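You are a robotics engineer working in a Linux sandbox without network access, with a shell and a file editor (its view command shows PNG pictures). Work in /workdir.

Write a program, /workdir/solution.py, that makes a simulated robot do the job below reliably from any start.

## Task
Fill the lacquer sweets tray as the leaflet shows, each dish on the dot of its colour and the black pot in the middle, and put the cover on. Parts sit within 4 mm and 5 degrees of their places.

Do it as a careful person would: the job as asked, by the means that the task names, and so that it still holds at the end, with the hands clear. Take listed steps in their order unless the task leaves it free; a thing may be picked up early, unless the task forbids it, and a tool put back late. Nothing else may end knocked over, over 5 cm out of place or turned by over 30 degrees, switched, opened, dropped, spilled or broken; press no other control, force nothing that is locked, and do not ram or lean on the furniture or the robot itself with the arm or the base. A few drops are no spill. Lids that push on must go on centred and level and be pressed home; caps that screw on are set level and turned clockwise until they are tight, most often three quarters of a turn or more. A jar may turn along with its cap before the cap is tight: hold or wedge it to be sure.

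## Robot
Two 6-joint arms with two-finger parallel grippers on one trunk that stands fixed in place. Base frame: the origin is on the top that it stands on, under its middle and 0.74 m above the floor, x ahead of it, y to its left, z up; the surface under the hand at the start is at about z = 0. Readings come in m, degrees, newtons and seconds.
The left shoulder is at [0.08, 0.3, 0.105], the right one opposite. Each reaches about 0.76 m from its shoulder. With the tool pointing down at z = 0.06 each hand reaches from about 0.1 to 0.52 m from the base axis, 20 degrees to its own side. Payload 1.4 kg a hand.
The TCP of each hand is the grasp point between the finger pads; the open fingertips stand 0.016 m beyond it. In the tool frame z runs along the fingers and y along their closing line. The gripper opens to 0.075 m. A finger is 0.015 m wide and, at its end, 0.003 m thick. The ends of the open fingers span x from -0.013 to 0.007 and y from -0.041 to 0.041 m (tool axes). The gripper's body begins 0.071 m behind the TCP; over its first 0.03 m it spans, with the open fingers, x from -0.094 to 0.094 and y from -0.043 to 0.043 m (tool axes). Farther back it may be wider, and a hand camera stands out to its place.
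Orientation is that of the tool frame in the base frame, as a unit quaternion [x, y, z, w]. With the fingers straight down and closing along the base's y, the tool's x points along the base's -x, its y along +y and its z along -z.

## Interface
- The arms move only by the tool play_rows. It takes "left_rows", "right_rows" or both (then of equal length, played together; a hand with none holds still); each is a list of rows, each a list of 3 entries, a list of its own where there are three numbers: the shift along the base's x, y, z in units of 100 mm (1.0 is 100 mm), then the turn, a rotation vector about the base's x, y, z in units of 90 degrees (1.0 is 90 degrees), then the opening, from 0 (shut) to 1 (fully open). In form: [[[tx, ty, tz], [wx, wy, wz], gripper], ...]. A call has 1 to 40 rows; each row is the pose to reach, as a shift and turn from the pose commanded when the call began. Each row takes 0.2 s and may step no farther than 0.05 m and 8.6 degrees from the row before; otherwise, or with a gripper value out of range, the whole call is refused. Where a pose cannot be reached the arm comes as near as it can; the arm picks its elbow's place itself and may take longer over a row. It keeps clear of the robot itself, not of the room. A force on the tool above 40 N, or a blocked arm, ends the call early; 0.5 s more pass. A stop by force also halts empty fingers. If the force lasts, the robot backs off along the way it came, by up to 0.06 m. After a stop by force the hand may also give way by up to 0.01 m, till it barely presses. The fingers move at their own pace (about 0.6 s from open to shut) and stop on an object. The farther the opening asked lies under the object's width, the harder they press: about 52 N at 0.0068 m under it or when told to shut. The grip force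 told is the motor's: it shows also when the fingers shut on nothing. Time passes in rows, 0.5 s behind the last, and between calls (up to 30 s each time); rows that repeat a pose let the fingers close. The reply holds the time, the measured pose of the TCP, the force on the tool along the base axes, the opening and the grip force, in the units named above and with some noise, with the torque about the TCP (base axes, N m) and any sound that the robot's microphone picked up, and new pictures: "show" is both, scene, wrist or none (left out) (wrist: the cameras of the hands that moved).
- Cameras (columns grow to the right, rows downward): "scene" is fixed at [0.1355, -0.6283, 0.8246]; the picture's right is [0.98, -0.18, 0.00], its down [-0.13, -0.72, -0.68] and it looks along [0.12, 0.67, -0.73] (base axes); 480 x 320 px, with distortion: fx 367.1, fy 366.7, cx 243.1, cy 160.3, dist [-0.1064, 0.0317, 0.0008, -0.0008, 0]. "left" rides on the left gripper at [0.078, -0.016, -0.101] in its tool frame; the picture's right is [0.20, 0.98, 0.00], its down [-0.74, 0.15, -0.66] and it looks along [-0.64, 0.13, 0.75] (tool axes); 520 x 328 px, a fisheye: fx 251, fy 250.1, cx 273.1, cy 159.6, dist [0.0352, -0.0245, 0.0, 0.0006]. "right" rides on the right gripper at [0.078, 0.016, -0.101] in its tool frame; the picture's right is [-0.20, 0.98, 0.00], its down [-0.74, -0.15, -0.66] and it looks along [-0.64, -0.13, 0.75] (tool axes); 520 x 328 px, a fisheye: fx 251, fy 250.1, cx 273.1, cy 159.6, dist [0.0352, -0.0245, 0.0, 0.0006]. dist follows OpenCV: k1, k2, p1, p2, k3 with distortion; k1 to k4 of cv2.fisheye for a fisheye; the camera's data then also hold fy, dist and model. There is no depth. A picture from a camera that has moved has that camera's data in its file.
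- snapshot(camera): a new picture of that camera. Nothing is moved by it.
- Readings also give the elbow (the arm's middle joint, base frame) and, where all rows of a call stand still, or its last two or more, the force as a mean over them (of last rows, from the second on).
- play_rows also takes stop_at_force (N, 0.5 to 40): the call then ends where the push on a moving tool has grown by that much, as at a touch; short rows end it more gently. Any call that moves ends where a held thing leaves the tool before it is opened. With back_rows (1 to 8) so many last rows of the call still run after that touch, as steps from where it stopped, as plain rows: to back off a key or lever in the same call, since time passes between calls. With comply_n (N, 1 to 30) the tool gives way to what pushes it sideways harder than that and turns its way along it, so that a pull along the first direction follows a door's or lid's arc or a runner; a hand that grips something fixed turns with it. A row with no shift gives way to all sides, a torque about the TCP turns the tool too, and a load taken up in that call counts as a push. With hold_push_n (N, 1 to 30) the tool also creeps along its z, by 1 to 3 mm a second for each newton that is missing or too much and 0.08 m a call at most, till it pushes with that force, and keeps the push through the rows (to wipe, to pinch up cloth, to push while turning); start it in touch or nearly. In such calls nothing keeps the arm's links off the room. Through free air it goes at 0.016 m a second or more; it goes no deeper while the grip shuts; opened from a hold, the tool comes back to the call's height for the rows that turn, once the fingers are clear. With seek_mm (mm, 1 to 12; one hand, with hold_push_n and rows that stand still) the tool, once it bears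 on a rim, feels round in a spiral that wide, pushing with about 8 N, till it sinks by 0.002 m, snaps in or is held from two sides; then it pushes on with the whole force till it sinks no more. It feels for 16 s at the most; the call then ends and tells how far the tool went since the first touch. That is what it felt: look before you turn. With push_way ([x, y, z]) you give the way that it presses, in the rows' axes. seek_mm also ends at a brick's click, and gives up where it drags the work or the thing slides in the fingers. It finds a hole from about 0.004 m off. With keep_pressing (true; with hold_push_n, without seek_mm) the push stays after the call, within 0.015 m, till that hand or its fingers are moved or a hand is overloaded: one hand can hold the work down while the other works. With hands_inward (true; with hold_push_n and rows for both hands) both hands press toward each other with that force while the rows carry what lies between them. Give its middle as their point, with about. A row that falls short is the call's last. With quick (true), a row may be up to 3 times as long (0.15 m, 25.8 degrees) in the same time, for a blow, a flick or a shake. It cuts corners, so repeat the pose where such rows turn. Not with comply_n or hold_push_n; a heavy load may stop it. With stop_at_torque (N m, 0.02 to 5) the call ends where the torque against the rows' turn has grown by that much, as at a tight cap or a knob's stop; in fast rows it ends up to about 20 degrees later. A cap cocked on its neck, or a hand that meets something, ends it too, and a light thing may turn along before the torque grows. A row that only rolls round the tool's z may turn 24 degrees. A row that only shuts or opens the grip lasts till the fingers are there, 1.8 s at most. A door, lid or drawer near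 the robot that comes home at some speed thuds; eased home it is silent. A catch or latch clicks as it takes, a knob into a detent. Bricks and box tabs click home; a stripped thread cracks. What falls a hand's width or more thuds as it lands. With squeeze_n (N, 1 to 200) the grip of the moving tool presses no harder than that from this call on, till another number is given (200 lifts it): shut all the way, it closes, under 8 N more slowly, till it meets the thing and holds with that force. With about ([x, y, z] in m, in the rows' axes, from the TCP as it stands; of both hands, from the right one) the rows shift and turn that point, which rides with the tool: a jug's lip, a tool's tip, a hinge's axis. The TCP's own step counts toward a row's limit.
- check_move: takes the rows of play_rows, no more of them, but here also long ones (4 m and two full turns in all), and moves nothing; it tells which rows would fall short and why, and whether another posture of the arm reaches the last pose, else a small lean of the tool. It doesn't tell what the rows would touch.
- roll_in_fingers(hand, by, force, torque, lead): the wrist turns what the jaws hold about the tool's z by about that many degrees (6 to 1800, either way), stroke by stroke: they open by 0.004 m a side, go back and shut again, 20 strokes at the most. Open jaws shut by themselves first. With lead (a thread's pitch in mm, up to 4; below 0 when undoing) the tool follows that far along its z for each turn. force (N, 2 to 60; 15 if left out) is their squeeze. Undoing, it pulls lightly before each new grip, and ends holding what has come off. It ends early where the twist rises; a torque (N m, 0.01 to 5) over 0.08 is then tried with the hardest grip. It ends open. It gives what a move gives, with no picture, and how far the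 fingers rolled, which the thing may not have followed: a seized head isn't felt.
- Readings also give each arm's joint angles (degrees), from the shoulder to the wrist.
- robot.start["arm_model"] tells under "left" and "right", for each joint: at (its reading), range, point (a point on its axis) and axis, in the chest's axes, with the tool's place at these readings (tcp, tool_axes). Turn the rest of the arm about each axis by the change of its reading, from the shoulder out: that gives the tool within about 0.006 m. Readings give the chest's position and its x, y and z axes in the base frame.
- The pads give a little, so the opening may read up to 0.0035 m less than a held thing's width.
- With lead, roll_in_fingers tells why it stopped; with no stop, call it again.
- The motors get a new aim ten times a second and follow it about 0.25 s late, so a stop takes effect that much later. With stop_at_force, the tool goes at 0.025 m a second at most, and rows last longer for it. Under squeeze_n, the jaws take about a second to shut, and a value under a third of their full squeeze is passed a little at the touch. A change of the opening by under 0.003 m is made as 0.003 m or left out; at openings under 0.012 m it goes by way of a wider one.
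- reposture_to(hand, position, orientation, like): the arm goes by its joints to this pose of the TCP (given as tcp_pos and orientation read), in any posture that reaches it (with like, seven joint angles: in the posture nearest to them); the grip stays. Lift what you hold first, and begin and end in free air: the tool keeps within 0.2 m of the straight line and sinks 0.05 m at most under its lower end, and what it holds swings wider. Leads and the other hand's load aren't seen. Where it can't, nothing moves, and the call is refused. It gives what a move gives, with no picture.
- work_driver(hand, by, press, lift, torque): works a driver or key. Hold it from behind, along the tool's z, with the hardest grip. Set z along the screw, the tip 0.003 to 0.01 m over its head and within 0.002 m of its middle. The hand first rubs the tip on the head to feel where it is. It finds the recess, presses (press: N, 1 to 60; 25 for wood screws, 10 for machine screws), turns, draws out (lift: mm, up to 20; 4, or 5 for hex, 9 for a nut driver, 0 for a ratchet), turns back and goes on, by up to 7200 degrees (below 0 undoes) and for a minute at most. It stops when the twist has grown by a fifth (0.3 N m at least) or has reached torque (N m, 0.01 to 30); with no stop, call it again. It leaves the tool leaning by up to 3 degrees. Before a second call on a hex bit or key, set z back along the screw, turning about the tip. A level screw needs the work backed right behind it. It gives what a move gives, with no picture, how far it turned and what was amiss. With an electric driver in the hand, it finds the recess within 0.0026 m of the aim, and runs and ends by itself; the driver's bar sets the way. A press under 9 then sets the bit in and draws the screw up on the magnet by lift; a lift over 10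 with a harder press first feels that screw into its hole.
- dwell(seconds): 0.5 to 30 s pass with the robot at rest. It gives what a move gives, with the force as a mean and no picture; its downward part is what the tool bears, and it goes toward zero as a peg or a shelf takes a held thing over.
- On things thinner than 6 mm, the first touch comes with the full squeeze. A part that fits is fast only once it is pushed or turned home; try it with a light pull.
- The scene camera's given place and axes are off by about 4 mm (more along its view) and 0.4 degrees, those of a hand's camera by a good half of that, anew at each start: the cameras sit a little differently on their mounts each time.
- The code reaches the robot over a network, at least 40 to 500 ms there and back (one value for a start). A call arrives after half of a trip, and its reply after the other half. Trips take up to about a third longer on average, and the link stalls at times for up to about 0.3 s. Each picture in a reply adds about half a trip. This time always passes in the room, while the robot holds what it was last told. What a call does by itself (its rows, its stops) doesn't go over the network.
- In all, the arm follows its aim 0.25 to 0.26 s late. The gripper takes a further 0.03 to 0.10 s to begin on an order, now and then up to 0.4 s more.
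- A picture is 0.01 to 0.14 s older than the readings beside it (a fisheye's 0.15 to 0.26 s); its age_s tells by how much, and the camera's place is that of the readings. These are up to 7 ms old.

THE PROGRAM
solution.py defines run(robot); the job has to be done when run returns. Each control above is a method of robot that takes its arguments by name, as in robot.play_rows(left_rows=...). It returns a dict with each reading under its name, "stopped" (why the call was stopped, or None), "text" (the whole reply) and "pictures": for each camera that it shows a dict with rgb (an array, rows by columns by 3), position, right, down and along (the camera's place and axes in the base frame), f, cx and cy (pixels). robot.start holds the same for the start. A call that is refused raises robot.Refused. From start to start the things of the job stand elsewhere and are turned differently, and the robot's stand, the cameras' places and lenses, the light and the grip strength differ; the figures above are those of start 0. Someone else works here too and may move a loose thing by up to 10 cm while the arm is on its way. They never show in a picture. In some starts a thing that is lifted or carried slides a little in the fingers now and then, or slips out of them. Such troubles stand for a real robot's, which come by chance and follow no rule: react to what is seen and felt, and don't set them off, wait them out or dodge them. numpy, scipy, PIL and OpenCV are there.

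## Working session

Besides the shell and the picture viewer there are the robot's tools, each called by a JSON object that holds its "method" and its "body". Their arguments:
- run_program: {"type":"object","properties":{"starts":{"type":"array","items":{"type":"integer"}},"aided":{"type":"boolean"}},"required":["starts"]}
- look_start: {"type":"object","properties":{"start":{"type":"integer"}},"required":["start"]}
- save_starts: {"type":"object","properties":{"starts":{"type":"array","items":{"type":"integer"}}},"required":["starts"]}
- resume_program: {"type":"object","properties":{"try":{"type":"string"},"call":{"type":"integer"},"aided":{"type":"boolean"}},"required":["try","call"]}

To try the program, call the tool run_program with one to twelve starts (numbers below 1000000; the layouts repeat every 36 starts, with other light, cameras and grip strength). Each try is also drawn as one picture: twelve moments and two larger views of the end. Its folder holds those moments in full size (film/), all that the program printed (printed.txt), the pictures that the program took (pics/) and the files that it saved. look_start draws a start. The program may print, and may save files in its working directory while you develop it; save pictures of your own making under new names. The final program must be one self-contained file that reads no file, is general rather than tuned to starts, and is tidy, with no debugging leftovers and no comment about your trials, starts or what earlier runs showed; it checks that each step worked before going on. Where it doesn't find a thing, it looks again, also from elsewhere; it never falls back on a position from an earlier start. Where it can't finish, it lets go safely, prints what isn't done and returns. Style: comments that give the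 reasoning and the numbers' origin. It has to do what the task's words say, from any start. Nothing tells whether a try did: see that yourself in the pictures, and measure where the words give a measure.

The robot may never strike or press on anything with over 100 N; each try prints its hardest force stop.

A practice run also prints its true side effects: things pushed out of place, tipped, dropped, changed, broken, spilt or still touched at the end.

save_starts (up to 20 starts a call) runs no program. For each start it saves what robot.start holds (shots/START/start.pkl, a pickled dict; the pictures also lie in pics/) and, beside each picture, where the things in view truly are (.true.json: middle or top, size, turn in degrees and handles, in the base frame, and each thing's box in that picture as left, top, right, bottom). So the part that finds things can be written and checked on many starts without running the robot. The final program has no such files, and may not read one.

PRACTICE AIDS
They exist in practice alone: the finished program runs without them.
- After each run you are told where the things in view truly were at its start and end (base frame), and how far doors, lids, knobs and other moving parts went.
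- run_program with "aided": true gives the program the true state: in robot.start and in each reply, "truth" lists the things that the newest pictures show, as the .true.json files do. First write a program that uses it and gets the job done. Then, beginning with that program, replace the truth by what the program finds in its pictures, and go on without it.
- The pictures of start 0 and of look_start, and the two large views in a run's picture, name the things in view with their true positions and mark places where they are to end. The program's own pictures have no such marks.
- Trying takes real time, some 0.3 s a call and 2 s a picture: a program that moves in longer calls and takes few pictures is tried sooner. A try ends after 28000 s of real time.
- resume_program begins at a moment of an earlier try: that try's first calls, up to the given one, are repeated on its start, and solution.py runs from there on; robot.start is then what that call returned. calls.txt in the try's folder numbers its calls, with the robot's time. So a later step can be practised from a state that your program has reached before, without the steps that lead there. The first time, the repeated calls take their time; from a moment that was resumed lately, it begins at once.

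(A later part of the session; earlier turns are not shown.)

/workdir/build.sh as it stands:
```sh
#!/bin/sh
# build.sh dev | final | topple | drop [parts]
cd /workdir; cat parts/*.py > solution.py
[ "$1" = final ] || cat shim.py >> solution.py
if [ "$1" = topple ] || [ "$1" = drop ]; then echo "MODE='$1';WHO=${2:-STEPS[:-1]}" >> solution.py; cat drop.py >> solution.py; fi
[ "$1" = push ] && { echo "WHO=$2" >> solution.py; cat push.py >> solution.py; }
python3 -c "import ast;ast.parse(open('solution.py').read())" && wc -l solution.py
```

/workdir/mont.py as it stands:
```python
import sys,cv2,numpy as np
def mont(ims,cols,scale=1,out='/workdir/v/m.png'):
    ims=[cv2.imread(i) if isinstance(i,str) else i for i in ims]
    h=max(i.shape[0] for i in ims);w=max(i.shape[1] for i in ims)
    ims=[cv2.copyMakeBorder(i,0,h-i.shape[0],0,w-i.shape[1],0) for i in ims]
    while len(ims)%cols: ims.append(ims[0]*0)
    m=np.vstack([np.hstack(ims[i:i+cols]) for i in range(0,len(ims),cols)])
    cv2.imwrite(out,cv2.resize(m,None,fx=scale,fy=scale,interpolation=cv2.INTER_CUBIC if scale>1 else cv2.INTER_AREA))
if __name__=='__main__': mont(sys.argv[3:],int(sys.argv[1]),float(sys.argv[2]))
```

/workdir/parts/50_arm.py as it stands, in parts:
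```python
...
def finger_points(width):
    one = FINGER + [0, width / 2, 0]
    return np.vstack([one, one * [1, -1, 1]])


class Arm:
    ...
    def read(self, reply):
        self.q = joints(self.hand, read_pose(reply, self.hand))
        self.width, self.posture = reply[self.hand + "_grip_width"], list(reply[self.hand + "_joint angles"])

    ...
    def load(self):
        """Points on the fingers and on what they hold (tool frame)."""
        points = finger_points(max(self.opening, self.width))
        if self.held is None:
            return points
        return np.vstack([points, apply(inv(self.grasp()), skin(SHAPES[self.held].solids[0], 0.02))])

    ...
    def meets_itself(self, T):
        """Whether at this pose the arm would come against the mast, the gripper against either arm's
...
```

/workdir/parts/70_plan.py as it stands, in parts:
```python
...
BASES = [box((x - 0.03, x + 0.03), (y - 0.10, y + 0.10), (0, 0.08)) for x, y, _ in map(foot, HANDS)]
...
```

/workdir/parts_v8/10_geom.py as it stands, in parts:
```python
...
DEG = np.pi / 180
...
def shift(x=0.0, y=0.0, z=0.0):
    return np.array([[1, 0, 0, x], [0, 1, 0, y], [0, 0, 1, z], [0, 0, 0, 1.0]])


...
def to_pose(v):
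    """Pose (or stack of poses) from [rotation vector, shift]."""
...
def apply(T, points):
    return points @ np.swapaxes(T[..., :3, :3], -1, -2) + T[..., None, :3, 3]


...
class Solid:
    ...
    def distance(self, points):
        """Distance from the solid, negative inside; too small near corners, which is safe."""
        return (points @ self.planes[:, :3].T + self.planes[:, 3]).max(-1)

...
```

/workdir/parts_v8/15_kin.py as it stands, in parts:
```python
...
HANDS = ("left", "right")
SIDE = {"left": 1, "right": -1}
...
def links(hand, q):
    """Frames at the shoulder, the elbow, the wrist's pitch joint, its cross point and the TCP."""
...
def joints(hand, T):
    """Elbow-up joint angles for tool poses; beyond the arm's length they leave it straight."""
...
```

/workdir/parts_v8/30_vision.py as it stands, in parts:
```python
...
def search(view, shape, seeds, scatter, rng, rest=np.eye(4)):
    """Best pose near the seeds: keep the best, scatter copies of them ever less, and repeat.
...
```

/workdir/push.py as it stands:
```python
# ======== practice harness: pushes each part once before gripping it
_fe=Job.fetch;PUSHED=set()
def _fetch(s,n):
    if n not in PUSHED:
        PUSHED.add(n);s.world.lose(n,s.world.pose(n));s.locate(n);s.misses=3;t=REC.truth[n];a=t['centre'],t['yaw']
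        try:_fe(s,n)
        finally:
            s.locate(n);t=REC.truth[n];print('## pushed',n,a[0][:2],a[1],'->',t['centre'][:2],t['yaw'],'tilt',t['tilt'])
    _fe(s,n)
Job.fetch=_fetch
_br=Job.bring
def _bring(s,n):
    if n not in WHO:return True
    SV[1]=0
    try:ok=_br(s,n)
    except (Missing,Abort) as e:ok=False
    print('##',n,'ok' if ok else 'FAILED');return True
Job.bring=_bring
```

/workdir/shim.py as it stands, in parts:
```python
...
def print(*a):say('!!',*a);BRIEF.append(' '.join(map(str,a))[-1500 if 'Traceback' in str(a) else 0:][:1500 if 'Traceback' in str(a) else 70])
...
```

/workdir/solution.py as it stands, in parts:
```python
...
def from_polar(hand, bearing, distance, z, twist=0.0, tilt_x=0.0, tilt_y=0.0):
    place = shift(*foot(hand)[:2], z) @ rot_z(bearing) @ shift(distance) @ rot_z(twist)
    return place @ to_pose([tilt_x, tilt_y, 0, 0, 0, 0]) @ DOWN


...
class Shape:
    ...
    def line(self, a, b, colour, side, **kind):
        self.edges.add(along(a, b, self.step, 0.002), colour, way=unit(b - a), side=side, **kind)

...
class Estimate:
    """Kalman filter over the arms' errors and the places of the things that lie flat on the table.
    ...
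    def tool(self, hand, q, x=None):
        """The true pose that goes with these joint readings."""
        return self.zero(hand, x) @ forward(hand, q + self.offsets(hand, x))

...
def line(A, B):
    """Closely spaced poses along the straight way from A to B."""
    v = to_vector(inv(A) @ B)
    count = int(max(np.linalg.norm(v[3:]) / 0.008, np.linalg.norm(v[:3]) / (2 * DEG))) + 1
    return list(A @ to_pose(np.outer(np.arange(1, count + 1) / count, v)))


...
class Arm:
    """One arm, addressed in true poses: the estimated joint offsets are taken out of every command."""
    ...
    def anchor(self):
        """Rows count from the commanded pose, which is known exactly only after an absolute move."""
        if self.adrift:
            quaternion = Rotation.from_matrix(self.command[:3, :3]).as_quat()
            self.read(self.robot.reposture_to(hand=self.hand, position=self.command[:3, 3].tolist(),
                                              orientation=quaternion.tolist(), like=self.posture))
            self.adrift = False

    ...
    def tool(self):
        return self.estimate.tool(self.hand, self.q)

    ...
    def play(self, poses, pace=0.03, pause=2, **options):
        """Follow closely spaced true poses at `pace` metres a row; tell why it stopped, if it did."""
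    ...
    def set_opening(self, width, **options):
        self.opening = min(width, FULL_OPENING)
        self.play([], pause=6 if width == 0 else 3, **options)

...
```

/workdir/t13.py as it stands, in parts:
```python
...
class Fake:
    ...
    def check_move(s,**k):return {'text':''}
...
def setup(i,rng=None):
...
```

{"method": "run_program", "body": {"starts": [3024,0,36,8,3], "aided": true}}

```text
start 3024: the program ran to its end; ended at 807 s after 1197 calls; force stops 0; side effects: none; picture: runs/031_start3024/film.png
truly, at the start (base frame, m): lacquer sweets tray middle [0.349, 0.096, 0.012], turned -87.0 degrees; red sweets dish middle [0.184, 0.213, 0.018], turned -88.0 degrees; yellow sweets dish middle [0.142, 0.032, 0.018], turned 138.0 degrees; green sweets dish middle [0.294, 0.319, 0.018], turned -100.0 degrees; orange sweets dish middle [0.44, 0.314, 0.018], turned -154.0 degrees; blue sweets dish middle [0.068, -0.151, 0.018], turned 24.0 degrees; white sweets dish middle [0.183, 0.416, 0.018], turned -77.0 degrees; melon seed pot middle [0.55, 0.141, 0.028], turned -99.0 degrees; lacquer cover middle [0.4, -0.198, 0.045], turned -112.0 degrees; leaflet middle [0.706, 0.05, 0.133], turned -93.0 degrees
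truly, at the end (base frame, m): lacquer sweets tray middle [0.349, 0.096, 0.012], turned -87.0 degrees; red sweets dish middle [0.184, 0.213, 0.018], turned -88.0 degrees; yellow sweets dish middle [0.142, 0.032, 0.018], turned 138.0 degrees; green sweets dish middle [0.294, 0.319, 0.018], turned -100.0 degrees; orange sweets dish middle [0.44, 0.314, 0.018], turned -154.0 degrees; blue sweets dish middle [0.068, -0.151, 0.018], turned 24.0 degrees; white sweets dish middle [0.183, 0.416, 0.018], turned -77.0 degrees; melon seed pot middle [0.349, 0.097, 0.036], turned -147.0 degrees; lacquer cover middle [0.348, 0.097, 0.053], turned -27.0 degrees
## pushed pot [0.55, 0.141] -99.0 -> [0.528, 0.205] -100.0 tilt 0
pot: no grip reached it where it stood
## pot ok
## pushed cover [0.4, -0.198] -112.0 -> [0.446, -0.257] -112.0 tilt 0
cover: no grip reached it where it stood
## cover ok
Not in place: yellow, red, orange, green, white, blue
cpu 172 real 1125

start 0: the program ran to its end; ended at 589 s after 710 calls; force stops 0; side effects: none; picture: runs/031_start0/film.png
truly, at the start (base frame, m): lacquer sweets tray middle [0.349, 0.096, 0.012], turned -87.0 degrees; red sweets dish middle [0.184, 0.213, 0.018], turned -88.0 degrees; yellow sweets dish middle [0.142, 0.032, 0.018], turned 138.0 degrees; green sweets dish middle [0.294, 0.319, 0.018], turned -100.0 degrees; orange sweets dish middle [0.44, 0.314, 0.018], turned -154.0 degrees; blue sweets dish middle [0.068, -0.151, 0.018], turned 24.0 degrees; white sweets dish middle [0.183, 0.416, 0.018], turned -77.0 degrees; melon seed pot middle [0.55, 0.141, 0.028], turned -99.0 degrees; lacquer cover middle [0.4, -0.198, 0.045], turned -112.0 degrees; leaflet middle [0.706, 0.05, 0.133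], turned -93.0 degrees
truly, at the end (base frame, m): lacquer sweets tray middle [0.349, 0.096, 0.012], turned -87.0 degrees; red sweets dish middle [0.184, 0.213, 0.018], turned -88.0 degrees; yellow sweets dish middle [0.142, 0.032, 0.018], turned 138.0 degrees; green sweets dish middle [0.294, 0.319, 0.018], turned -100.0 degrees; orange sweets dish middle [0.44, 0.314, 0.018], turned -154.0 degrees; blue sweets dish middle [0.323, 0.044, 0.026], turned 152.0 degrees; white sweets dish middle [0.183, 0.416, 0.018], turned -77.0 degrees; melon seed pot middle [0.35, 0.096, 0.036], turned -146.0 degrees; lacquer cover middle [0.349, 0.097, 0.053], turned -27.0 degrees
## pushed pot [0.55, 0.141] -99.0 -> [0.523, 0.2] -76.0 tilt 0
pot: no grip reached it where it stood
## pot ok
## pushed cover [0.4, -0.198] -112.0 -> [0.446, -0.259] -111.0 tilt 0
cover: no grip reached it where it stood
## cover ok
Not in place: yellow, red, orange, green, white
cpu 103 real 834

start 36: the program ran to its end; ended at 507 s after 1203 calls; force stops 0; side effects: none; picture: runs/031_start36/film.png
truly, at the start (base frame, m): lacquer sweets tray middle [0.349, 0.096, 0.012], turned -87.0 degrees; red sweets dish middle [0.184, 0.213, 0.018], turned -88.0 degrees; yellow sweets dish middle [0.142, 0.032, 0.018], turned 138.0 degrees; green sweets dish middle [0.294, 0.319, 0.018], turned -100.0 degrees; orange sweets dish middle [0.44, 0.314, 0.018], turned -154.0 degrees; blue sweets dish middle [0.068, -0.151, 0.018], turned 24.0 degrees; white sweets dish middle [0.183, 0.416, 0.018], turned -77.0 degrees; melon seed pot middle [0.55, 0.141, 0.028], turned -99.0 degrees; lacquer cover middle [0.4, -0.198, 0.045], turned -112.0 degrees; leaflet middle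 [0.706, 0.05, 0.133], turned -93.0 degrees
truly, at the end (base frame, m): lacquer sweets tray middle [0.349, 0.096, 0.012], turned -87.0 degrees; red sweets dish middle [0.184, 0.213, 0.018], turned -88.0 degrees; yellow sweets dish middle [0.142, 0.032, 0.018], turned 138.0 degrees; green sweets dish middle [0.294, 0.319, 0.018], turned -100.0 degrees; blue sweets dish middle [0.068, -0.151, 0.018], turned 24.0 degrees; white sweets dish middle [0.183, 0.416, 0.018], turned -77.0 degrees; melon seed pot middle [0.349, 0.095, 0.036], turned 34.0 degrees; lacquer cover middle [0.347, 0.097, 0.053], turned 33.0 degrees
## pushed pot [0.55, 0.141] -99.0 -> [0.524, 0.204] -97.0 tilt 0
pot: no grip reached it where it stood
## pot ok
## pushed cover [0.4, -0.198] -112.0 -> [0.412, -0.283] -112.0 tilt 0
cover: no grip reached it where it stood
## cover ok
Not in place: yellow, red, orange, green, white, blue
cpu 166 real 865

start 8: the program ran to its end; ended at 328 s after 320 calls; force stops 0; side effects: mt lid is still touched; picture: runs/031_start8/film.png
truly, at the start (base frame, m): lacquer sweets tray middle [0.409, 0.147, 0.012], turned -175.0 degrees; red sweets dish middle [0.297, 0.469, 0.018], turned 171.0 degrees; yellow sweets dish middle [0.428, -0.04, 0.018], turned -114.0 degrees; green sweets dish middle [0.347, 0.355, 0.018], turned 122.0 degrees; orange sweets dish middle [0.492, 0.494, 0.018], turned -102.0 degrees; blue sweets dish middle [0.093, -0.091, 0.018], turned 168.0 degrees; white sweets dish middle [0.159, 0.212, 0.018], turned -110.0 degrees; melon seed pot middle [0.575, 0.383, 0.028], turned 7.0 degrees; lacquer cover middle [0.405, -0.273, 0.045], turned 84.0 degrees
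truly, at the end (base frame, m): lacquer sweets tray middle [0.409, 0.147, 0.012], turned -175.0 degrees; red sweets dish middle [0.297, 0.469, 0.018], turned 171.0 degrees; yellow sweets dish middle [0.428, -0.04, 0.018], turned -114.0 degrees; green sweets dish middle [0.347, 0.355, 0.018], turned 122.0 degrees; orange sweets dish middle [0.492, 0.494, 0.018], turned -102.0 degrees; blue sweets dish middle [0.356, 0.173, 0.026], turned 64.0 degrees; white sweets dish middle [0.159, 0.212, 0.018], turned -110.0 degrees; melon seed pot middle [0.409, 0.148, 0.036], turned 4.0 degrees; lacquer cover middle [0.371, -0.306, 0.167], turned -1.0 degrees
cover: no free place to set the part down
## cover FAILED
withdrawing: no free place to set the part down
withdrawing: no free place to set the part down
withdrawing: no free place to set the part down
withdrawing: no free place to set the part down
Not in place: yellow, red, orange, green, white, cover
cpu 77 real 531

start 3: the program ran to its end; ended at 291 s after 140 calls; force stops 0; side effects: none; picture: runs/031_start3/film.png
truly, at the start (base frame, m): lacquer sweets tray middle [0.355, -0.016, 0.012], turned -91.0 degrees; red sweets dish middle [0.334, 0.205, 0.018], turned 89.0 degrees; yellow sweets dish middle [0.165, -0.032, 0.018], turned -78.0 degrees; green sweets dish middle [0.51, 0.214, 0.018], turned 82.0 degrees; orange sweets dish middle [0.42, 0.34, 0.018], turned 48.0 degrees; blue sweets dish middle [0.153, -0.162, 0.018], turned -47.0 degrees; white sweets dish middle [0.252, 0.382, 0.018], turned -107.0 degrees; melon seed pot middle [0.519, -0.094, 0.028], turned 104.0 degrees; lacquer cover middle [0.432, -0.307, 0.045], turned -80.0 degrees; leaflet middle [0.714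, 0.061, 0.133], turned -97.0 degrees
truly, at the end (base frame, m): lacquer sweets tray middle [0.355, -0.016, 0.012], turned -91.0 degrees; red sweets dish middle [0.334, 0.205, 0.018], turned 89.0 degrees; yellow sweets dish middle [0.165, -0.032, 0.018], turned -78.0 degrees; green sweets dish middle [0.51, 0.214, 0.018], turned 82.0 degrees; orange sweets dish middle [0.42, 0.34, 0.018], turned 48.0 degrees; blue sweets dish middle [0.324, -0.065, 0.026], turned 149.0 degrees; white sweets dish middle [0.252, 0.382, 0.018], turned -107.0 degrees; melon seed pot middle [0.354, -0.016, 0.036], turned 29.0 degrees; lacquer cover middle [0.354, -0.015, 0.053], turned -31.0 degrees
## pushed pot [0.519, -0.094] 104.0 -> [0.493, -0.16] 87.0 tilt 0
pot: no grip reached it where it stood
## pot ok
## pushed cover [0.359, -0.329] -77.0 -> [0.374, -0.406] -77.0 tilt 0
cover: no grip reached it where it stood
## cover ok
Not in place: yellow, red, orange, green, white
cpu 45 real 432
```

```bash
cd /workdir && for s in 3024 36 0; do echo "=== $s"; awk '/pushed pot/{exit} {print}' runs/031_start$s/diag.txt | grep -v -e glance -e settled -e 'in hand' -e '  track' -e 'held vs' | awk '/check /{c++; if(c<=2)print; next} {if(c)print "      (" c " checks)"; c=0; print}' | cut -c1-200 | head -36; done; echo; grep -e cover runs/031_start8/diag.txt | grep -v glance | cut -c1-200 | head -20
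```

```text
=== 3024
 33    50 survey red[183.3 214.6] yellow[140.5  32.1] green[294.0 321.5] orange[440.3 316.3] blue[ 65.6 -154.8] white[182.7 421.2] pot[560.7 137.9] cover[400.4 -199.0] tray[349.8  96.6] leaflet[610.0 
 35    84    find blue False sup 0.87 amt 128 match 0.88 [ -0.6  -0.4  24.4][ 67.0 -153.4  -0.8]
 35    84 == shove blue [  0.0   0.0  24.6][ 66.6 -153.4   0.0] [0.068, -0.151, 0.018]
 36    84    check right 0.03 row 36: the arm would meet the robot's body; short by 0.017 m and 0.0 degrees; no clear posture reaches the last pose from here)
 37    84    check right 0.03 row 35: the arm would meet the robot's body; short by 0.006 m and 0.0 degrees; no clear posture reaches the last pose from here; i
      (40 checks)
 76    98 !! ## pushed blue [0.068, -0.151] 24.0 -> [0.068, -0.151] 24.0 tilt 0
 76    98 !! blue: it can be neither gripped nor pushed
 77    98    check right 0.075 row 29: the arm would meet the robot's body; short by 0.012 m and 0.0 degrees; no clear posture reaches the last pose from here)
 78    98    check right 0.075 row 29: the arm would meet the robot's body; short by 0.011 m and 0.0 degrees; no clear posture reaches the last pose from here)
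      (43 checks)
120    98 == pick blue right tilt 15 lean 0 open 75 dev [  6.0] at [ 66.6 -153.4   0.0] ptilt 0 q [ 66.4  -5.8 136.0  61.1  -9.9  40.9]
123   135    play right {} stopped: right hand out of reach, approached  width 74.9 F [  0.0   1.0   1.8] [  0.1  -0.1  -0.0][  1.7  -0.8  -8.2]
123   135 !! blue: right hand out of reach, approached as far as the arm can
124   135    check right 0.075 row 25: the arm would meet the robot's body; short by 0.006 m and 0.0 degrees; no clear posture reaches the last pose from here)
125   135    check right 0.075 row 25: the arm would meet the robot's body; short by 0.004 m and 0.0 degrees; no clear posture reaches the last pose from here)
      (50 checks)
175   146 == shove blue [  0.0   0.0  24.6][ 66.3 -153.4   0.0] [0.068, -0.151, 0.018]
176   146    check right 0.03 row 12: the arm would meet the robot's body; short by 0.009 m and 6.0 degrees; no clear posture reaches the last pose from here)
177   146    check right 0.03 row 12: the arm would meet the robot's body; short by 0.009 m and 7.0 degrees; no clear posture reaches the last pose from here; i
      (40 checks)
215   146 !! blue: it can be neither gripped nor pushed
216   146    check right 0.075 row 29: the arm would meet the robot's body; short by 0.013 m and 0.0 degrees; no clear posture reaches the last pose from here)
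217   146    check right 0.075 row 29: the arm would meet the robot's body; short by 0.012 m and 0.0 degrees; no clear posture reaches the last pose from here)
      (50 checks)
265   146 !! blue: no grip reached it where it stood
267   212    find blue False sup 0.81 amt 119 match 0.87 [ -0.1  -0.1  24.5][ 66.3 -153.1  -0.5]
268   212    check right 0.075 row 27: the arm would meet the robot's body; short by 0.005 m and 0.0 degrees; no clear posture reaches the last pose from here)
269   212    check right 0.075 row 27: the arm would meet the robot's body; short by 0.003 m and 0.0 degrees; no clear posture reaches the last pose from here)
      (50 checks)
318   222 == shove blue [  0.0   0.0  24.5][ 66.2 -153.2   0.0] [0.068, -0.151, 0.018]
319   222    check right 0.03 row 12: the arm would meet the robot's body; short by 0.007 m and 5.0 degrees; no clear posture reaches the last pose from here)
320   222    check right 0.03 row 12: the arm would meet the robot's body; short by 0.007 m and 5.0 degrees; no clear posture reaches the last pose from here; i
      (40 checks)
358   222 !! blue: it can be neither gripped nor pushed
359   222    check right 0.075 row 29: the arm would meet the robot's body; short by 0.013 m and 0.0 degrees; no clear posture reaches the last pose from here)
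=== 36
 33    41 survey red[182.2 215.3] yellow[140.7  31.6] green[293.1 322.6] orange[439.4 318.1] blue[ 66.3 -155.4] white[181.1 422.6] pot[559.3 146.1] cover[400.3 -199.4] tray[348.4  97.0] leaflet[610.0 
 35    71    find blue False sup 0.84 amt 123 match 0.88 [  0.1   0.2  24.8][ 66.7 -154.5  -0.4]
 35    71 == shove blue [  0.0   0.0  24.8][ 66.7 -154.6   0.0] [0.068, -0.151, 0.018]
 36    71    check right 0.03 row 35: the arm would meet the robot's body; short by 0.012 m and 0.0 degrees; no clear posture reaches the last pose from here)
 37    71    check right 0.03 row 35: the arm would meet the robot's body; short by 0.016 m and 0.0 degrees; no clear posture reaches the last pose from here; i
      (40 checks)
 76    80 !! ## pushed blue [0.068, -0.151] 24.0 -> [0.068, -0.151] 24.0 tilt 0
 76    80 !! blue: it can be neither gripped nor pushed
 77    80    check right 0.075 row 29: the arm would meet the robot's body; short by 0.011 m and 0.0 degrees; no clear posture reaches the last pose from here)
 78    80    check right 0.075 row 29: the arm would meet the robot's body; short by 0.01 m and 0.0 degrees; no clear posture reaches the last pose from here)
      (50 checks)
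126    80 !! blue: no grip reached it where it stood
128    99    find blue False sup 0.85 amt 123 match 0.89 [ -0.0  -0.1  24.9][ 66.5 -154.3   0.1]
129    99    check right 0.075 row 27: the arm would meet the robot's body; short by 0.003 m and 0.0 degrees; no clear posture reaches the last pose from here)
130    99    check right 0.075 row 28: the arm would meet the robot's body; short by 0.01 m and 0.0 degrees; no clear posture reaches the last pose from here)
      (50 checks)
179   107 == shove blue [  0.0   0.0  24.9][ 66.5 -154.3   0.0] [0.068, -0.151, 0.018]
180   107    check right 0.03 row 12: the arm would meet the robot's body; short by 0.007 m and 5.0 degrees; no clear posture reaches the last pose from here)
181   107    check right 0.03 row 12: the arm would meet the robot's body; short by 0.007 m and 5.0 degrees; no clear posture reaches the last pose from here; i
      (40 checks)
219   107 !! blue: it can be neither gripped nor pushed
220   107    check right 0.075 row 29: the arm would meet the robot's body; short by 0.011 m and 0.0 degrees; no clear posture reaches the last pose from here)
221   107    check right 0.075 row 29: the arm would meet the robot's body; short by 0.011 m and 0.0 degrees; no clear posture reaches the last pose from here)
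      (50 checks)
269   107 !! blue: no grip reached it where it stood
271   140    find blue False sup 0.85 amt 124 match 0.89 [ -0.2  -0.1  24.7][ 66.5 -155.0  -0.2]
272   140    check right 0.075 row 27: the arm would meet the robot's body; short by 0.003 m and 0.0 degrees; no clear posture reaches the last pose from here)
273   140    check right 0.075 row 28: the arm would meet the robot's body; short by 0.011 m and 0.0 degrees; no clear posture reaches the last pose from here)
      (50 checks)
322   148 == shove blue [  0.0   0.0  24.7][ 66.4 -154.9   0.0] [0.068, -0.151, 0.018]
323   148    check right 0.03 row 12: the arm would meet the robot's body; short by 0.006 m and 4.0 degrees; no clear posture reaches the last pose from here)
324   148    check right 0.03 row 12: the arm would meet the robot's body; short by 0.007 m and 5.0 degrees; no clear posture reaches the last pose from here; i
      (40 checks)
362   148 !! blue: it can be neither gripped nor pushed
363   148    check right 0.075 row 29: the arm would meet the robot's body; short by 0.011 m and 0.0 degrees; no clear posture reaches the last pose from here)
364   148    check right 0.075 row 29: the arm would meet the robot's body; short by 0.011 m and 0.0 degrees; no clear posture reaches the last pose from here)
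=== 0
 33    50 survey red[182.2 213.0] yellow[140.1  30.4] green[294.1 319.2] orange[440.3 315.5] blue[ 66.5 -156.2] white[182.5 419.5] pot[562.5 136.0] cover[400.8 -199.5] tray[348.0  95.2] leaflet[610.0 
 35    81    find blue False sup 0.77 amt 113 match 0.85 [ -0.8  -0.5  24.9][ 66.5 -155.9   0.6]
 35    81 == shove blue [  0.0   0.0  25.1][ 66.2 -155.4   0.0] [0.068, -0.151, 0.018]
 36    81    check right 0.03 row 36: the arm would meet the robot's body; short by 0.014 m and 0.0 degrees; no clear posture reaches the last pose from here)
 37    81    check right 0.03 row 35: the arm would meet the robot's body; short by 0.004 m and 0.0 degrees; no clear posture reaches the last pose from here; i
      (40 checks)
 76    95 !! ## pushed blue [0.068, -0.151] 24.0 -> [0.068, -0.151] 24.0 tilt 0
 76    95 !! blue: it can be neither gripped nor pushed
 77    95    check right 0.075 row 29: the arm would meet the robot's body; short by 0.012 m and 0.0 degrees; no clear posture reaches the last pose from here)
 78    95    check right 0.075 row 29: the arm would meet the robot's body; short by 0.011 m and 0.0 degrees; no clear posture reaches the last pose from here)
      (49 checks)
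126    95 == pick blue right tilt 15 lean 0 open 75 dev [  6.0] at [ 66.2 -155.4   0.0] ptilt 0 q [ 66.4  -6.1 136.3  61.2  -9.9  40.4]
129   134    play right {} stopped: right hand out of reach, approached  width 74.9 F [  0.3  -0.5   2.4] [ -0.1  -0.4   0.0][  2.0  -0.1  -8.5]
129   134 !! blue: right hand out of reach, approached as far as the arm can
130   134    check right 0.075 row 25: the arm would meet the robot's body; short by 0.009 m and 0.0 degrees; no clear posture reaches the last pose from here)
131   134    check right 0.075 row 25: the arm would meet the robot's body; short by 0.006 m and 0.0 degrees; no clear posture reaches the last pose from here)
      (50 checks)
181   144 == shove blue [  0.0   0.0  25.1][ 66.1 -155.5   0.0] [0.068, -0.151, 0.018]
182   144    check right 0.03 row 12: the arm would meet the robot's body; short by 0.007 m and 5.0 degrees; no clear posture reaches the last pose from here)
183   144    check right 0.03 row 12: the arm would meet the robot's body; short by 0.007 m and 5.0 degrees; no clear posture reaches the last pose from here; i
      (40 checks)
221   144 !! blue: it can be neither gripped nor pushed
222   144    check right 0.075 row 29: the arm would meet the robot's body; short by 0.016 m and 0.0 degrees; no clear posture reaches the last pose from here)
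223   144    check right 0.075 row 29: the arm would meet the robot's body; short by 0.013 m and 0.0 degrees; no clear posture reaches the last pose from here)
      (50 checks)
271   144 !! blue: no grip reached it where it stood
273   209    find blue False sup 0.82 amt 119 match 0.87 [ -0.3  -0.3  24.9][ 65.8 -155.4  -0.2]
274   209    check right 0.075 row 27: the arm would meet the robot's body; short by 0.008 m and 0.0 degrees; no clear posture reaches the last pose from here)
275   209    check right 0.075 row 27: the arm would meet the robot's body; short by 0.005 m and 0.0 degrees; no clear posture reaches the last pose from here)
      (50 checks)
324   218 == shove blue [  0.0   0.0  24.9][ 65.6 -155.3   0.0] [0.068, -0.151, 0.018]
325   218    check right 0.03 row 12: the arm would meet the robot's body; short by 0.005 m and 3.0 degrees; no clear posture reaches the last pose from here)
326   218    check right 0.03 row 12: the arm would meet the robot's body; short by 0.005 m and 4.0 degrees; no clear posture reaches the last pose from here; i
      (40 checks)
364   218 !! blue: it can be neither gripped nor pushed
365   218    check right 0.075 row 29: the arm would meet the robot's body; short by 0.015 m and 0.0 degrees; no clear posture reaches the last pose from here)

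 33    42 survey red[298.2 475.8] yellow[431.9 -39.1] green[347.7 360.2] orange[493.4 501.2] blue[ 92.8 -87.0] white[159.0 214.2] pot[581.3 388.0] cover[406.9 -271.5] tray[411.6 149.7] leaflet[640.0 1
111   189    find cover False sup 0.99 amt 141 match 0.78 [ -0.4   0.3 -95.6][406.6 -272.5   0.6]
111   189 == shove cover [ -0.0  -0.0 -95.6][407.3 -272.5   0.0] [0.405, -0.273, 0.045]
119   210    find cover False sup 0.97 amt 136 match 0.76 [  0.2   0.6  83.3][400.4 -345.8   0.5]
119   210 !! ## pushed cover [0.405, -0.273] 84.0 -> [0.399, -0.346] 83.0 tilt 0
119   210 !! cover: no grip reached it where it stood
120   210 == pick cover right tilt 0 lean 0 open 50 dev [  0.0] at [401.5 -345.7   0.0] ptilt 0 q [ -1.0  16.7  93.8  69.5  -0.0 -84.3]
122   216    track cover sup 0.82 amt 100 match 0.55 [  0.5  -0.1   0.3][  2.3   3.3   0.4]
124   218    track cover sup 0.82 amt  98 match 0.58 [  0.3   0.0   0.2][  0.2   0.4   0.6]
130   226 == set down cover
139   233 !! cover: no free place to set the part down
140   234 == set down cover
149   238 !! cover: no free place to set the part down
150   240 == set down cover
159   243 !! cover: no free place to set the part down
160   245 == set down cover
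169   249 !! cover: no free place to set the part down
170   250 == set down cover
179   254 !! cover: no free place to set the part down
180   255 == set down cover
```

```bash
cd /workdir && awk '$1>=130 && $1<=139' runs/031_start8/diag.txt | cut -c1-220; python3 - <<'E'
import pickle
log=pickle.load(open('runs/031_start3024/log.pkl','rb'))
for i in (36,37,38,50,77,176,177):
    print(i,{k:v for k,v in log[i][2].items() if 'short' in k or 'reach' in k})
log=pickle.load(open('runs/031_start8/log.pkl','rb'))
for i in (131,132):
    print(i,{k:v for k,v in log[i][2].items() if 'short' in k or 'reach' in k})
E
```

```text
130   226 == set down cover
131   226    check right 0.036 row 37: joint 4 at its end (1 is at the shoulder); short by 0.011 m and 0.0 degrees; no clear posture reaches the last pose from h
132   226    check right 0.036 row 37: joint 4 at its end (1 is at the shoulder); short by 0.014 m and 0.0 degrees; no clear posture reaches the last pose from h
133   226    check right 0.036 row 35: joint 4 at its end (1 is at the shoulder); short by 0.01 m and 0.0 degrees; no clear posture reaches the last pose from he
134   226    check right 0.036 row 36: joint 4 at its end (1 is at the shoulder); short by 0.01 m and 0.0 degrees; no clear posture reaches the last pose from he
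135   226    check right 0.036 row 36: joint 4 at its end (1 is at the shoulder); short by 0.004 m and 0.0 degrees; no clear posture reaches the last pose from h
136   226    check right 0.036 row 37: joint 4 at its end (1 is at the shoulder); short by 0.012 m and 0.0 degrees; no clear posture reaches the last pose from h
137   226    check right 0.036 row 36: joint 4 at its end (1 is at the shoulder); short by 0.018 m and 0.0 degrees; no clear posture reaches the last pose from h
138   226    check right 0.036 row 35: joint 4 at its end (1 is at the shoulder); short by 0.018 m and 0.0 degrees; no clear posture reaches the last pose from h
139   233 !! cover: no free place to set the part down
36 {'right hand would fall short': "row 36, 37 (row 36: the arm would meet the robot's body; short by 0.017 m and 0.0 degrees; no clear posture reaches the last pose from here)"}
37 {'right hand would fall short': "row 35, 36, 37 (row 35: the arm would meet the robot's body; short by 0.006 m and 0.0 degrees; no clear posture reaches the last pose from here; it does with the tool turned by [-16.0, 23.0, -11.0] degrees about the base axes)"}
38 {'right hand would fall short': "row 35, 36, 37 (row 35: the arm would meet the robot's body; short by 0.013 m and 0.0 degrees; no clear posture reaches the last pose from here; it does with the tool turned by [-8.0, 12.0, -5.0] degrees about the base axes)"}
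50 {'right hand would fall short': "row 34, 35, 36, 37 (row 34: the arm would meet the robot's body; short by 0.009 m and 0.0 degrees; no clear posture reaches the last pose from here; it does with the tool turned by [-18.0, 24.0, -6.0] degrees about the base axes)"}
77 {'right hand would fall short': "row 29, 30 (row 29: the arm would meet the robot's body; short by 0.012 m and 0.0 degrees; no clear posture reaches the last pose from here)"}
176 {'right hand would fall short': "row 12, 13, 14, 15, 16, 17, 18, 19, 20, 21, 22, 23, 24, 25, 26, 27, 28, 29, 30, 31, 32, 33, 34, 35, 36, 37 (row 12: the arm would meet the robot's body; short by 0.009 m and 6.0 degrees; no clear posture reaches the last pose from here)"}
177 {'right hand would fall short': "row 12, 13, 14, 15, 16, 17, 18, 19, 20, 21, 22, 23, 24, 25, 26, 27, 28, 29, 30, 31, 32, 33, 34, 35, 36, 37 (row 12: the arm would meet the robot's body; short by 0.009 m and 7.0 degrees; no clear posture reaches the last pose from here; it does with the tool turned by [-16.0, 23.0, -11.0] degrees about the base axes)"}
131 {'right hand would fall short': 'row 37, 38 (row 37: joint 4 at its end (1 is at the shoulder); short by 0.011 m and 0.0 degrees; no clear posture reaches the last pose from here; it does with the tool turned by [8.0, -13.0, 0.0] degrees about the base axes)'}
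132 {'right hand would fall short': 'row 37, 38 (row 37: joint 4 at its end (1 is at the shoulder); short by 0.014 m and 0.0 degrees; no clear posture reaches the last pose from here; it does with the tool turned by [12.0, -9.0, 0.0] degrees about the base axes)'}
```

```bash
cd /workdir && cat > t74.py <<'E'
exec(open('dev.py').read())
import re
data={}
for f in sorted(glob.glob('runs/0[123]*/log.pkl')):
    try:log=pickle.load(open(f,'rb'))
    except Exception:continue
    if not isinstance(log[0],tuple):continue
    cmd={h:None for h in HANDS};wid={h:.075 for h in HANDS}
    def poses(h,rows):
        out=[]
        for s,w,g in rows:
            T=to_pose(np.r_[np.array(w)*90*DEG,0,0,0])@cmd[h];T[:3,3]=cmd[h][:3,3]+np.array(s)/10;out.append(T)
        return out
    for n,k,r in log:
        for h in HANDS:wid[h]=r.get(h+'_grip_width',wid[h])
        if n=='reposture_to':
            T=shift(*k['position']);T[:3,:3]=Rotation.from_quat(k['orientation']).as_matrix();cmd[k['hand']]=T
        for h in HANDS:
            rows=k.get(h+'_rows')
            if not rows or cmd[h] is None:continue
            P=poses(h,rows)
            if n=='play_rows':
                bad=r['stopped'] or any('out of reach' in q for q in r);cmd[h]=None if bad else P[-1]
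            elif n=='check_move':
                msg=r.get(h+' hand would fall short');m=msg and re.search(r'\(row (\d+): ([^;]*); short by ([\d.]+) m and ([\d.]+)',msg)
                if msg and (not m or 'body' not in m[2]):continue
                j=int(m[1])-1 if m else len(P)
                for i,T in enumerate(P[:j+1]):
                    if np.hypot(T[0,3]-.06,abs(T[1,3])-.3)<.27 or T[0,3]<.2:
                        data[(h,*(T[:3].ravel()*300).round())]=(h,T,i==j,float(m[3]) if i==j else 0,float(m[4]) if i==j else 0,wid[h],rows[0][2]*.075,P[i-1] if i else T)
D=list(data.values());pickle.dump(D,open('selfcheck.pkl','wb'));print(len(D),sum(d[2] for d in D))
E
python3 t74.py; cat > t75.py <<'E'
exec(open('t13.py').read().split("if __name__")[0])
D=pickle.load(open('selfcheck.pkl','rb'));w,arms,pl=setup(0);A=dict(zip(HANDS,arms))
rng=np.random.default_rng(0)
D=[d for d in D if d[2] or rng.random()<.3]
y=np.array([d[2] for d in D]);m=np.array([A[d[0]].meets_itself(d[1]) for d in D]);b=np.array([min(B.distance(apply(d[1],finger_points(.075))).min() for B in BASES) for d in D])
print('bad',y.sum(),'model says meets',(m&y).sum(),'ok',(~y).sum(),'model says meets',(m&~y).sum())
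for lo,hi in zip([-1,-.01,0,.005,.01,.015,.02,.03,.05],[-.01,0,.005,.01,.015,.02,.03,.05,9]):
    k=(b>=lo)&(b<hi)&~m;print(lo,hi,'bad',(y&k).sum(),'ok',(~y&k).sum())
print('unexplained');U=[d for d,mm,bb in zip(D,m,b) if d[2] and not mm and bb>.02]
for d in [U[i] for i in rng.choice(len(U),min(25,len(U)),replace=False)]:print(d[0],(d[1][:3,3]*1e3).round(),(joints(d[0],d[1])/DEG).round(),d[3],d[4],'%.0f %.0f'%(d[5]*1e3,d[6]*1e3))
E
python3 t75.py
```

```text
Traceback (most recent call last):
  File "/workdir/t74.py", line 14, in <module>
    for n,k,r in log:
        ^^^^^
ValueError: too many values to unpack (expected 3)
Traceback (most recent call last):
  File "/workdir/t75.py", line 2, in <module>
    D=pickle.load(open('selfcheck.pkl','rb'));w,arms,pl=setup(0);A=dict(zip(HANDS,arms))
                  ~~~~^^^^^^^^^^^^^^^^^^^^^^
FileNotFoundError: [Errno 2] No such file or directory: 'selfcheck.pkl'
```

```bash
cd /workdir && sed -i 's/if not isinstance(log\[0\],tuple):continue/if not isinstance(log[0],tuple) or len(log[0])!=3:continue/' t74.py && python3 t74.py && python3 t75.py
```

```text
44051 1680
bad 1680 model says meets 120 ok 12525 model says meets 545
-1 -0.01 bad 7 ok 0
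-0.01 0 bad 532 ok 68
0 0.005 bad 702 ok 347
0.005 0.01 bad 234 ok 427
0.01 0.015 bad 13 ok 205
0.015 0.02 bad 0 ok 287
0.02 0.03 bad 25 ok 577
0.03 0.05 bad 28 ok 3386
0.05 9 bad 19 ok 6683
unexplained
right [   1.00 -138.00  134.00] [118.00  -8.00 111.00  86.00  -4.00 -55.00] 0.01 5.0 75 30
right [ 215.00 -403.00   56.00] [-72.00   0.00 136.00  58.00 -49.00 -22.00] 0.005 0.0 36 0
left [ 91.00   8.00  46.00] [-75.00 -17.00 145.00  12.00  19.00  15.00] 0.017 0.0 75 66
left [ 95.00  15.00  38.00] [-73.00  -8.00 136.00  25.00  21.00  18.00] 0.013 0.0 75 75
right [   7.00 -140.00  135.00] [116.00  -9.00 112.00  86.00  -4.00 -54.00] 0.019 9.0 75 30
right [   9.00 -139.00  133.00] [116.00  -9.00 112.00  86.00  -4.00 -54.00] 0.023 11.0 75 30
right [   9.00 -147.00  135.00] [119.00  -9.00 113.00  87.00  -1.00 -48.00] 0.005 2.0 75 30
right [  -1.00 -140.00   75.00] [112.00 -12.00 126.00  71.00 -12.00 -62.00] 0.011 0.0 75 30
right [   8.00 -140.00  135.00] [116.00  -9.00 112.00  86.00  -4.00 -53.00] 0.018 8.0 75 30
left [ 92.00   9.00  44.00] [-74.00  -8.00 134.00  26.00  21.00  18.00] 0.016 0.0 75 66
left [ 94.00  13.00  40.00] [-77.00 -22.00 153.00   4.00  14.00  11.00] 0.021 0.0 75 66
right [  -1.00 -138.00   89.00] [112.00 -12.00 123.00  74.00 -12.00 -62.00] 0.011 0.0 75 30
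right [  -0.00 -140.00  120.00] [115.00 -11.00 116.00  82.00  -8.00 -58.00] 0.008 2.0 75 30
right [  -1.00 -140.00   75.00] [112.00 -12.00 126.00  71.00 -12.00 -62.00] 0.017 0.0 75 30
right [   1.00 -137.00  134.00] [118.00  -8.00 111.00  86.00  -4.00 -55.00] 0.012 6.0 75 30
right [  -1.00 -140.00   75.00] [112.00 -12.00 126.00  71.00 -12.00 -62.00] 0.015 0.0 75 30
right [  -0.00 -140.00  120.00] [115.00 -11.00 116.00  82.00  -8.00 -58.00] 0.008 2.0 75 30
left [ 94.00  14.00  40.00] [-78.00 -19.00 148.00  10.00  12.00  11.00] 0.019 0.0 75 66
right [  -1.00 -138.00  119.00] [115.00 -11.00 116.00  82.00  -8.00 -58.00] 0.01 2.0 75 30
left [ 95.00  15.00  38.00] [-75.00  -5.00 131.00  31.00  19.00  18.00] 0.015 0.0 75 75
right [  -2.00 -138.00   75.00] [112.00 -12.00 126.00  70.00 -12.00 -62.00] 0.019 0.0 75 30
right [  28.00 -139.00  133.00] [109.00 -10.00 113.00  86.00  -4.00 -51.00] 0.004 2.0 75 30
left [ 93.00   9.00  45.00] [-69.00 -12.00 141.00  17.00  32.00  22.00] 0.013 0.0 75 75
right [   1.00 -139.00  119.00] [115.00 -10.00 116.00  82.00  -8.00 -58.00] 0.012 2.0 75 30
right [  49.00 -145.00  129.00] [114.00 -10.00 117.00  84.00  10.00 -35.00] 0.013 7.0 75 30
```

```bash
cd /workdir && cat parts/*.py > solution.py && cat >> solution.py <<'E'
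import re
def run(robot):
    est=Estimate(robot.start);arm=Arm(robot,'right',est)
    def first(poses,opening):
        r=robot.check_move(**arm.rows(poses,opening));m=r.get('right hand would fall short');return m and (int(re.search(r'row (\d+)',m)[1]),m.split('(',1)[1][:70])
    for name,twist in (('closing along y',90),('closing along x',0)):
        T=from_polar('right',90*DEG,.19,.028,twist*DEG)
        arm.opening=.075;arm.play([from_polar('right',s*90*DEG,.33-.14*s,.14,s*twist*DEG) for s in np.linspace(0,1,30)]);arm.anchor()
        for real in (.075,.03,0.0):
            arm.set_opening(real)
            for asked in (.075,0.0):
                P=line(arm.tool(),T)[::2][-8:]+[shift(y=-.003*k)@T for k in range(1,31)]
                f=first(P,asked);print(name,'real',round(arm.width,3),'asked',asked,f and ('y %.3f'%P[f[0]-1][1,3],f[1]))
        arm.play([from_polar('right',s*90*DEG,.33-.14*s,.14,s*twist*DEG) for s in np.linspace(1,0,30)])
E
```

```text
(no output)
```

{"method": "run_program", "body": {"starts": [0], "aided": true}}

```text
start 0: the program ran to its end; ended at 38 s after 23 calls; force stops 0; side effects: none; picture: runs/032_start0/film.png
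truly, at the start (base frame, m): lacquer sweets tray middle [0.349, 0.096, 0.012], turned -87.0 degrees; red sweets dish middle [0.184, 0.213, 0.018], turned -88.0 degrees; yellow sweets dish middle [0.142, 0.032, 0.018], turned 138.0 degrees; green sweets dish middle [0.294, 0.319, 0.018], turned -100.0 degrees; orange sweets dish middle [0.44, 0.314, 0.018], turned -154.0 degrees; blue sweets dish middle [0.068, -0.151, 0.018], turned 24.0 degrees; white sweets dish middle [0.183, 0.416, 0.018], turned -77.0 degrees; melon seed pot middle [0.55, 0.141, 0.028], turned -99.0 degrees; lacquer cover middle [0.4, -0.198, 0.045], turned -112.0 degrees; leaflet middle [0.706, 0.05, 0.133], turned -93.0 degrees
truly, at the end (base frame, m): lacquer sweets tray middle [0.349, 0.096, 0.012], turned -87.0 degrees; red sweets dish middle [0.184, 0.213, 0.018], turned -88.0 degrees; yellow sweets dish middle [0.142, 0.032, 0.018], turned 138.0 degrees; green sweets dish middle [0.294, 0.319, 0.018], turned -100.0 degrees; orange sweets dish middle [0.44, 0.314, 0.018], turned -154.0 degrees; blue sweets dish middle [0.068, -0.151, 0.018], turned 24.0 degrees; white sweets dish middle [0.183, 0.416, 0.018], turned -77.0 degrees; melon seed pot middle [0.55, 0.141, 0.028], turned -99.0 degrees; lacquer cover middle [0.4, -0.198, 0.045], turned -112.0 degrees; leaflet middle [0.706, 0.05, 0.133], turned -93.0 degrees
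closing along y real 0.075 asked 0.075 ('y -0.137', "row 17: the arm would meet the robot's body; short by 0.004 m and 0.0 ")
closing along y real 0.075 asked 0.0 ('y -0.137', "row 17: the arm would meet the robot's body; short by 0.004 m and 0.0 ")
closing along y real 0.03 asked 0.075 ('y -0.161', "row 25: the arm would meet the robot's body; short by 0.005 m and 0.0 ")
closing along y real 0.03 asked 0.0 ('y -0.161', "row 25: the arm would meet the robot's body; short by 0.005 m and 0.0 ")
closing along y real 0.0 asked 0.075 ('y -0.176', "row 30: the arm would meet the robot's body; short by 0.004 m and 0.0 ")
closing along y real 0.0 asked 0.0 ('y -0.176', "row 30: the arm would meet the robot's body; short by 0.004 m and 0.0 ")
closing along x real 0.075 asked 0.075 ('y -0.109', "row 5: the arm would meet the robot's body; short by 0.011 m and 0.0 d")
closing along x real 0.075 asked 0.0 ('y -0.109', "row 5: the arm would meet the robot's body; short by 0.011 m and 0.0 d")
closing along x real 0.03 asked 0.075 ('y -0.110', "row 7: the arm would meet the robot's body; short by 0.01 m and 0.0 de")
closing along x real 0.03 asked 0.0 ('y -0.110', "row 7: the arm would meet the robot's body; short by 0.01 m and 0.0 de")
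closing along x real 0.0 asked 0.075 ('y -0.110', "row 8: the arm would meet the robot's body; short by 0.004 m and 0.0 d")
closing along x real 0.0 asked 0.0 ('y -0.110', "row 8: the arm would meet the robot's body; short by 0.004 m and 0.0 d")
```

```bash
cd /workdir && ./build.sh dev && cat > t76.py <<'E'
exec(open('t13.py').read().split("if __name__")[0])
D=pickle.load(open('selfcheck.pkl','rb'));w,arms,pl=setup(0);A=dict(zip(HANDS,arms))
rng=np.random.default_rng(0)
D=[d for d in D if d[2] or rng.random()<.4]
y=np.array([d[2] for d in D]);b=np.array([min(B.distance(apply(d[1],finger_points(d[5]))).min() for B in BASES) for d in D])
Q=np.array([joints(d[0],d[1]) for d in D]);T=np.array([d[1] for d in D]);F=np.array([links(d[0],q) for d,q in zip(D,Q)])
keep=b>.013;y,Q,T,F=y[keep],Q[keep],T[keep],F[keep];H=np.array([SIDE[d[0]] for d in D])[keep];print(y.sum(),(~y).sum())
def seg(p,a,b):
    t=np.clip(((p-a)*(b-a)).sum(-1)/((b-a)**2).sum(-1),0,1);return np.linalg.norm(p-a-t[...,None]*(b-a),axis=-1)
left=y.copy()
# greedy: a point on the hand against a segment of the robot
pts=np.array([(x,yy,z) for x in np.arange(-.10,.111,.01) for yy in (-.04,-.02,0,.02,.04) for z in np.arange(-.2,-.04,.015)])
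targets={'upper':(F[:,0,:3,3],F[:,1,:3,3]),'column':(F[:,0,:3,3]*[1,1,0],F[:,0,:3,3]),'mast':(np.array([0,0,.09])+0*T[:,:3,3],np.array([-.13,0,.6])+0*T[:,:3,3]),'socket':(0*T[:,:3,3],np.array([0,0,.09])+0*T[:,:3,3]),
 'base':(np.c_[.06+0*H,.22*H,.04+0*H],np.c_[.06+0*H,.38*H,.04+0*H]),'obase':(np.c_[.06+0*H,-.22*H,.04+0*H],np.c_[.06+0*H,-.38*H,.04+0*H])}
dist={}
for n,(a,c) in targets.items():
    dist[n]=np.array([seg(T[:,:3,0]*p[0]+T[:,:3,1]*(p[1]*H)[:,None]+T[:,:3,2]*p[2]+T[:,:3,3],a,c) for p in pts],np.float32)
for it in range(7):
    best=[]
    for n,d in dist.items():
        r=np.sort(d[:,~y],1)[:,8];got=((d<r[:,None])&left).sum(1);k=got.argmax();best.append((got[k],n,k,r[k]))
    best.sort(reverse=True);g,n,k,r=best[0];print([(int(a),b_,pts[c].round(3).tolist(),round(float(e),3)) for a,b_,c,e in best[:2]]);left&=~(dist[n][k]<r)
    if g<3:break
print(left.sum())
E
python3 t76.py
```

```text
2129 solution.py
180 15427
[(103, 'upper', [0.08, -0.02, -0.125], 0.068), (100, 'column', [0.02, -0.02, -0.065], 0.096)]
[(51, 'mast', [-0.07, 0.04, -0.2], 0.062), (19, 'socket', [-0.05, -0.04, -0.05], 0.079)]
[(19, 'socket', [-0.05, -0.04, -0.05], 0.079), (19, 'mast', [-0.04, -0.02, -0.05], 0.092)]
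[(4, 'mast', [-0.05, 0.04, -0.155], 0.071), (1, 'socket', [-0.04, 0.02, -0.065], 0.106)]
[(1, 'mast', [-0.06, 0.04, -0.2], 0.066), (0, 'upper', [-0.1, -0.04, -0.2], 0.146)]
2
```

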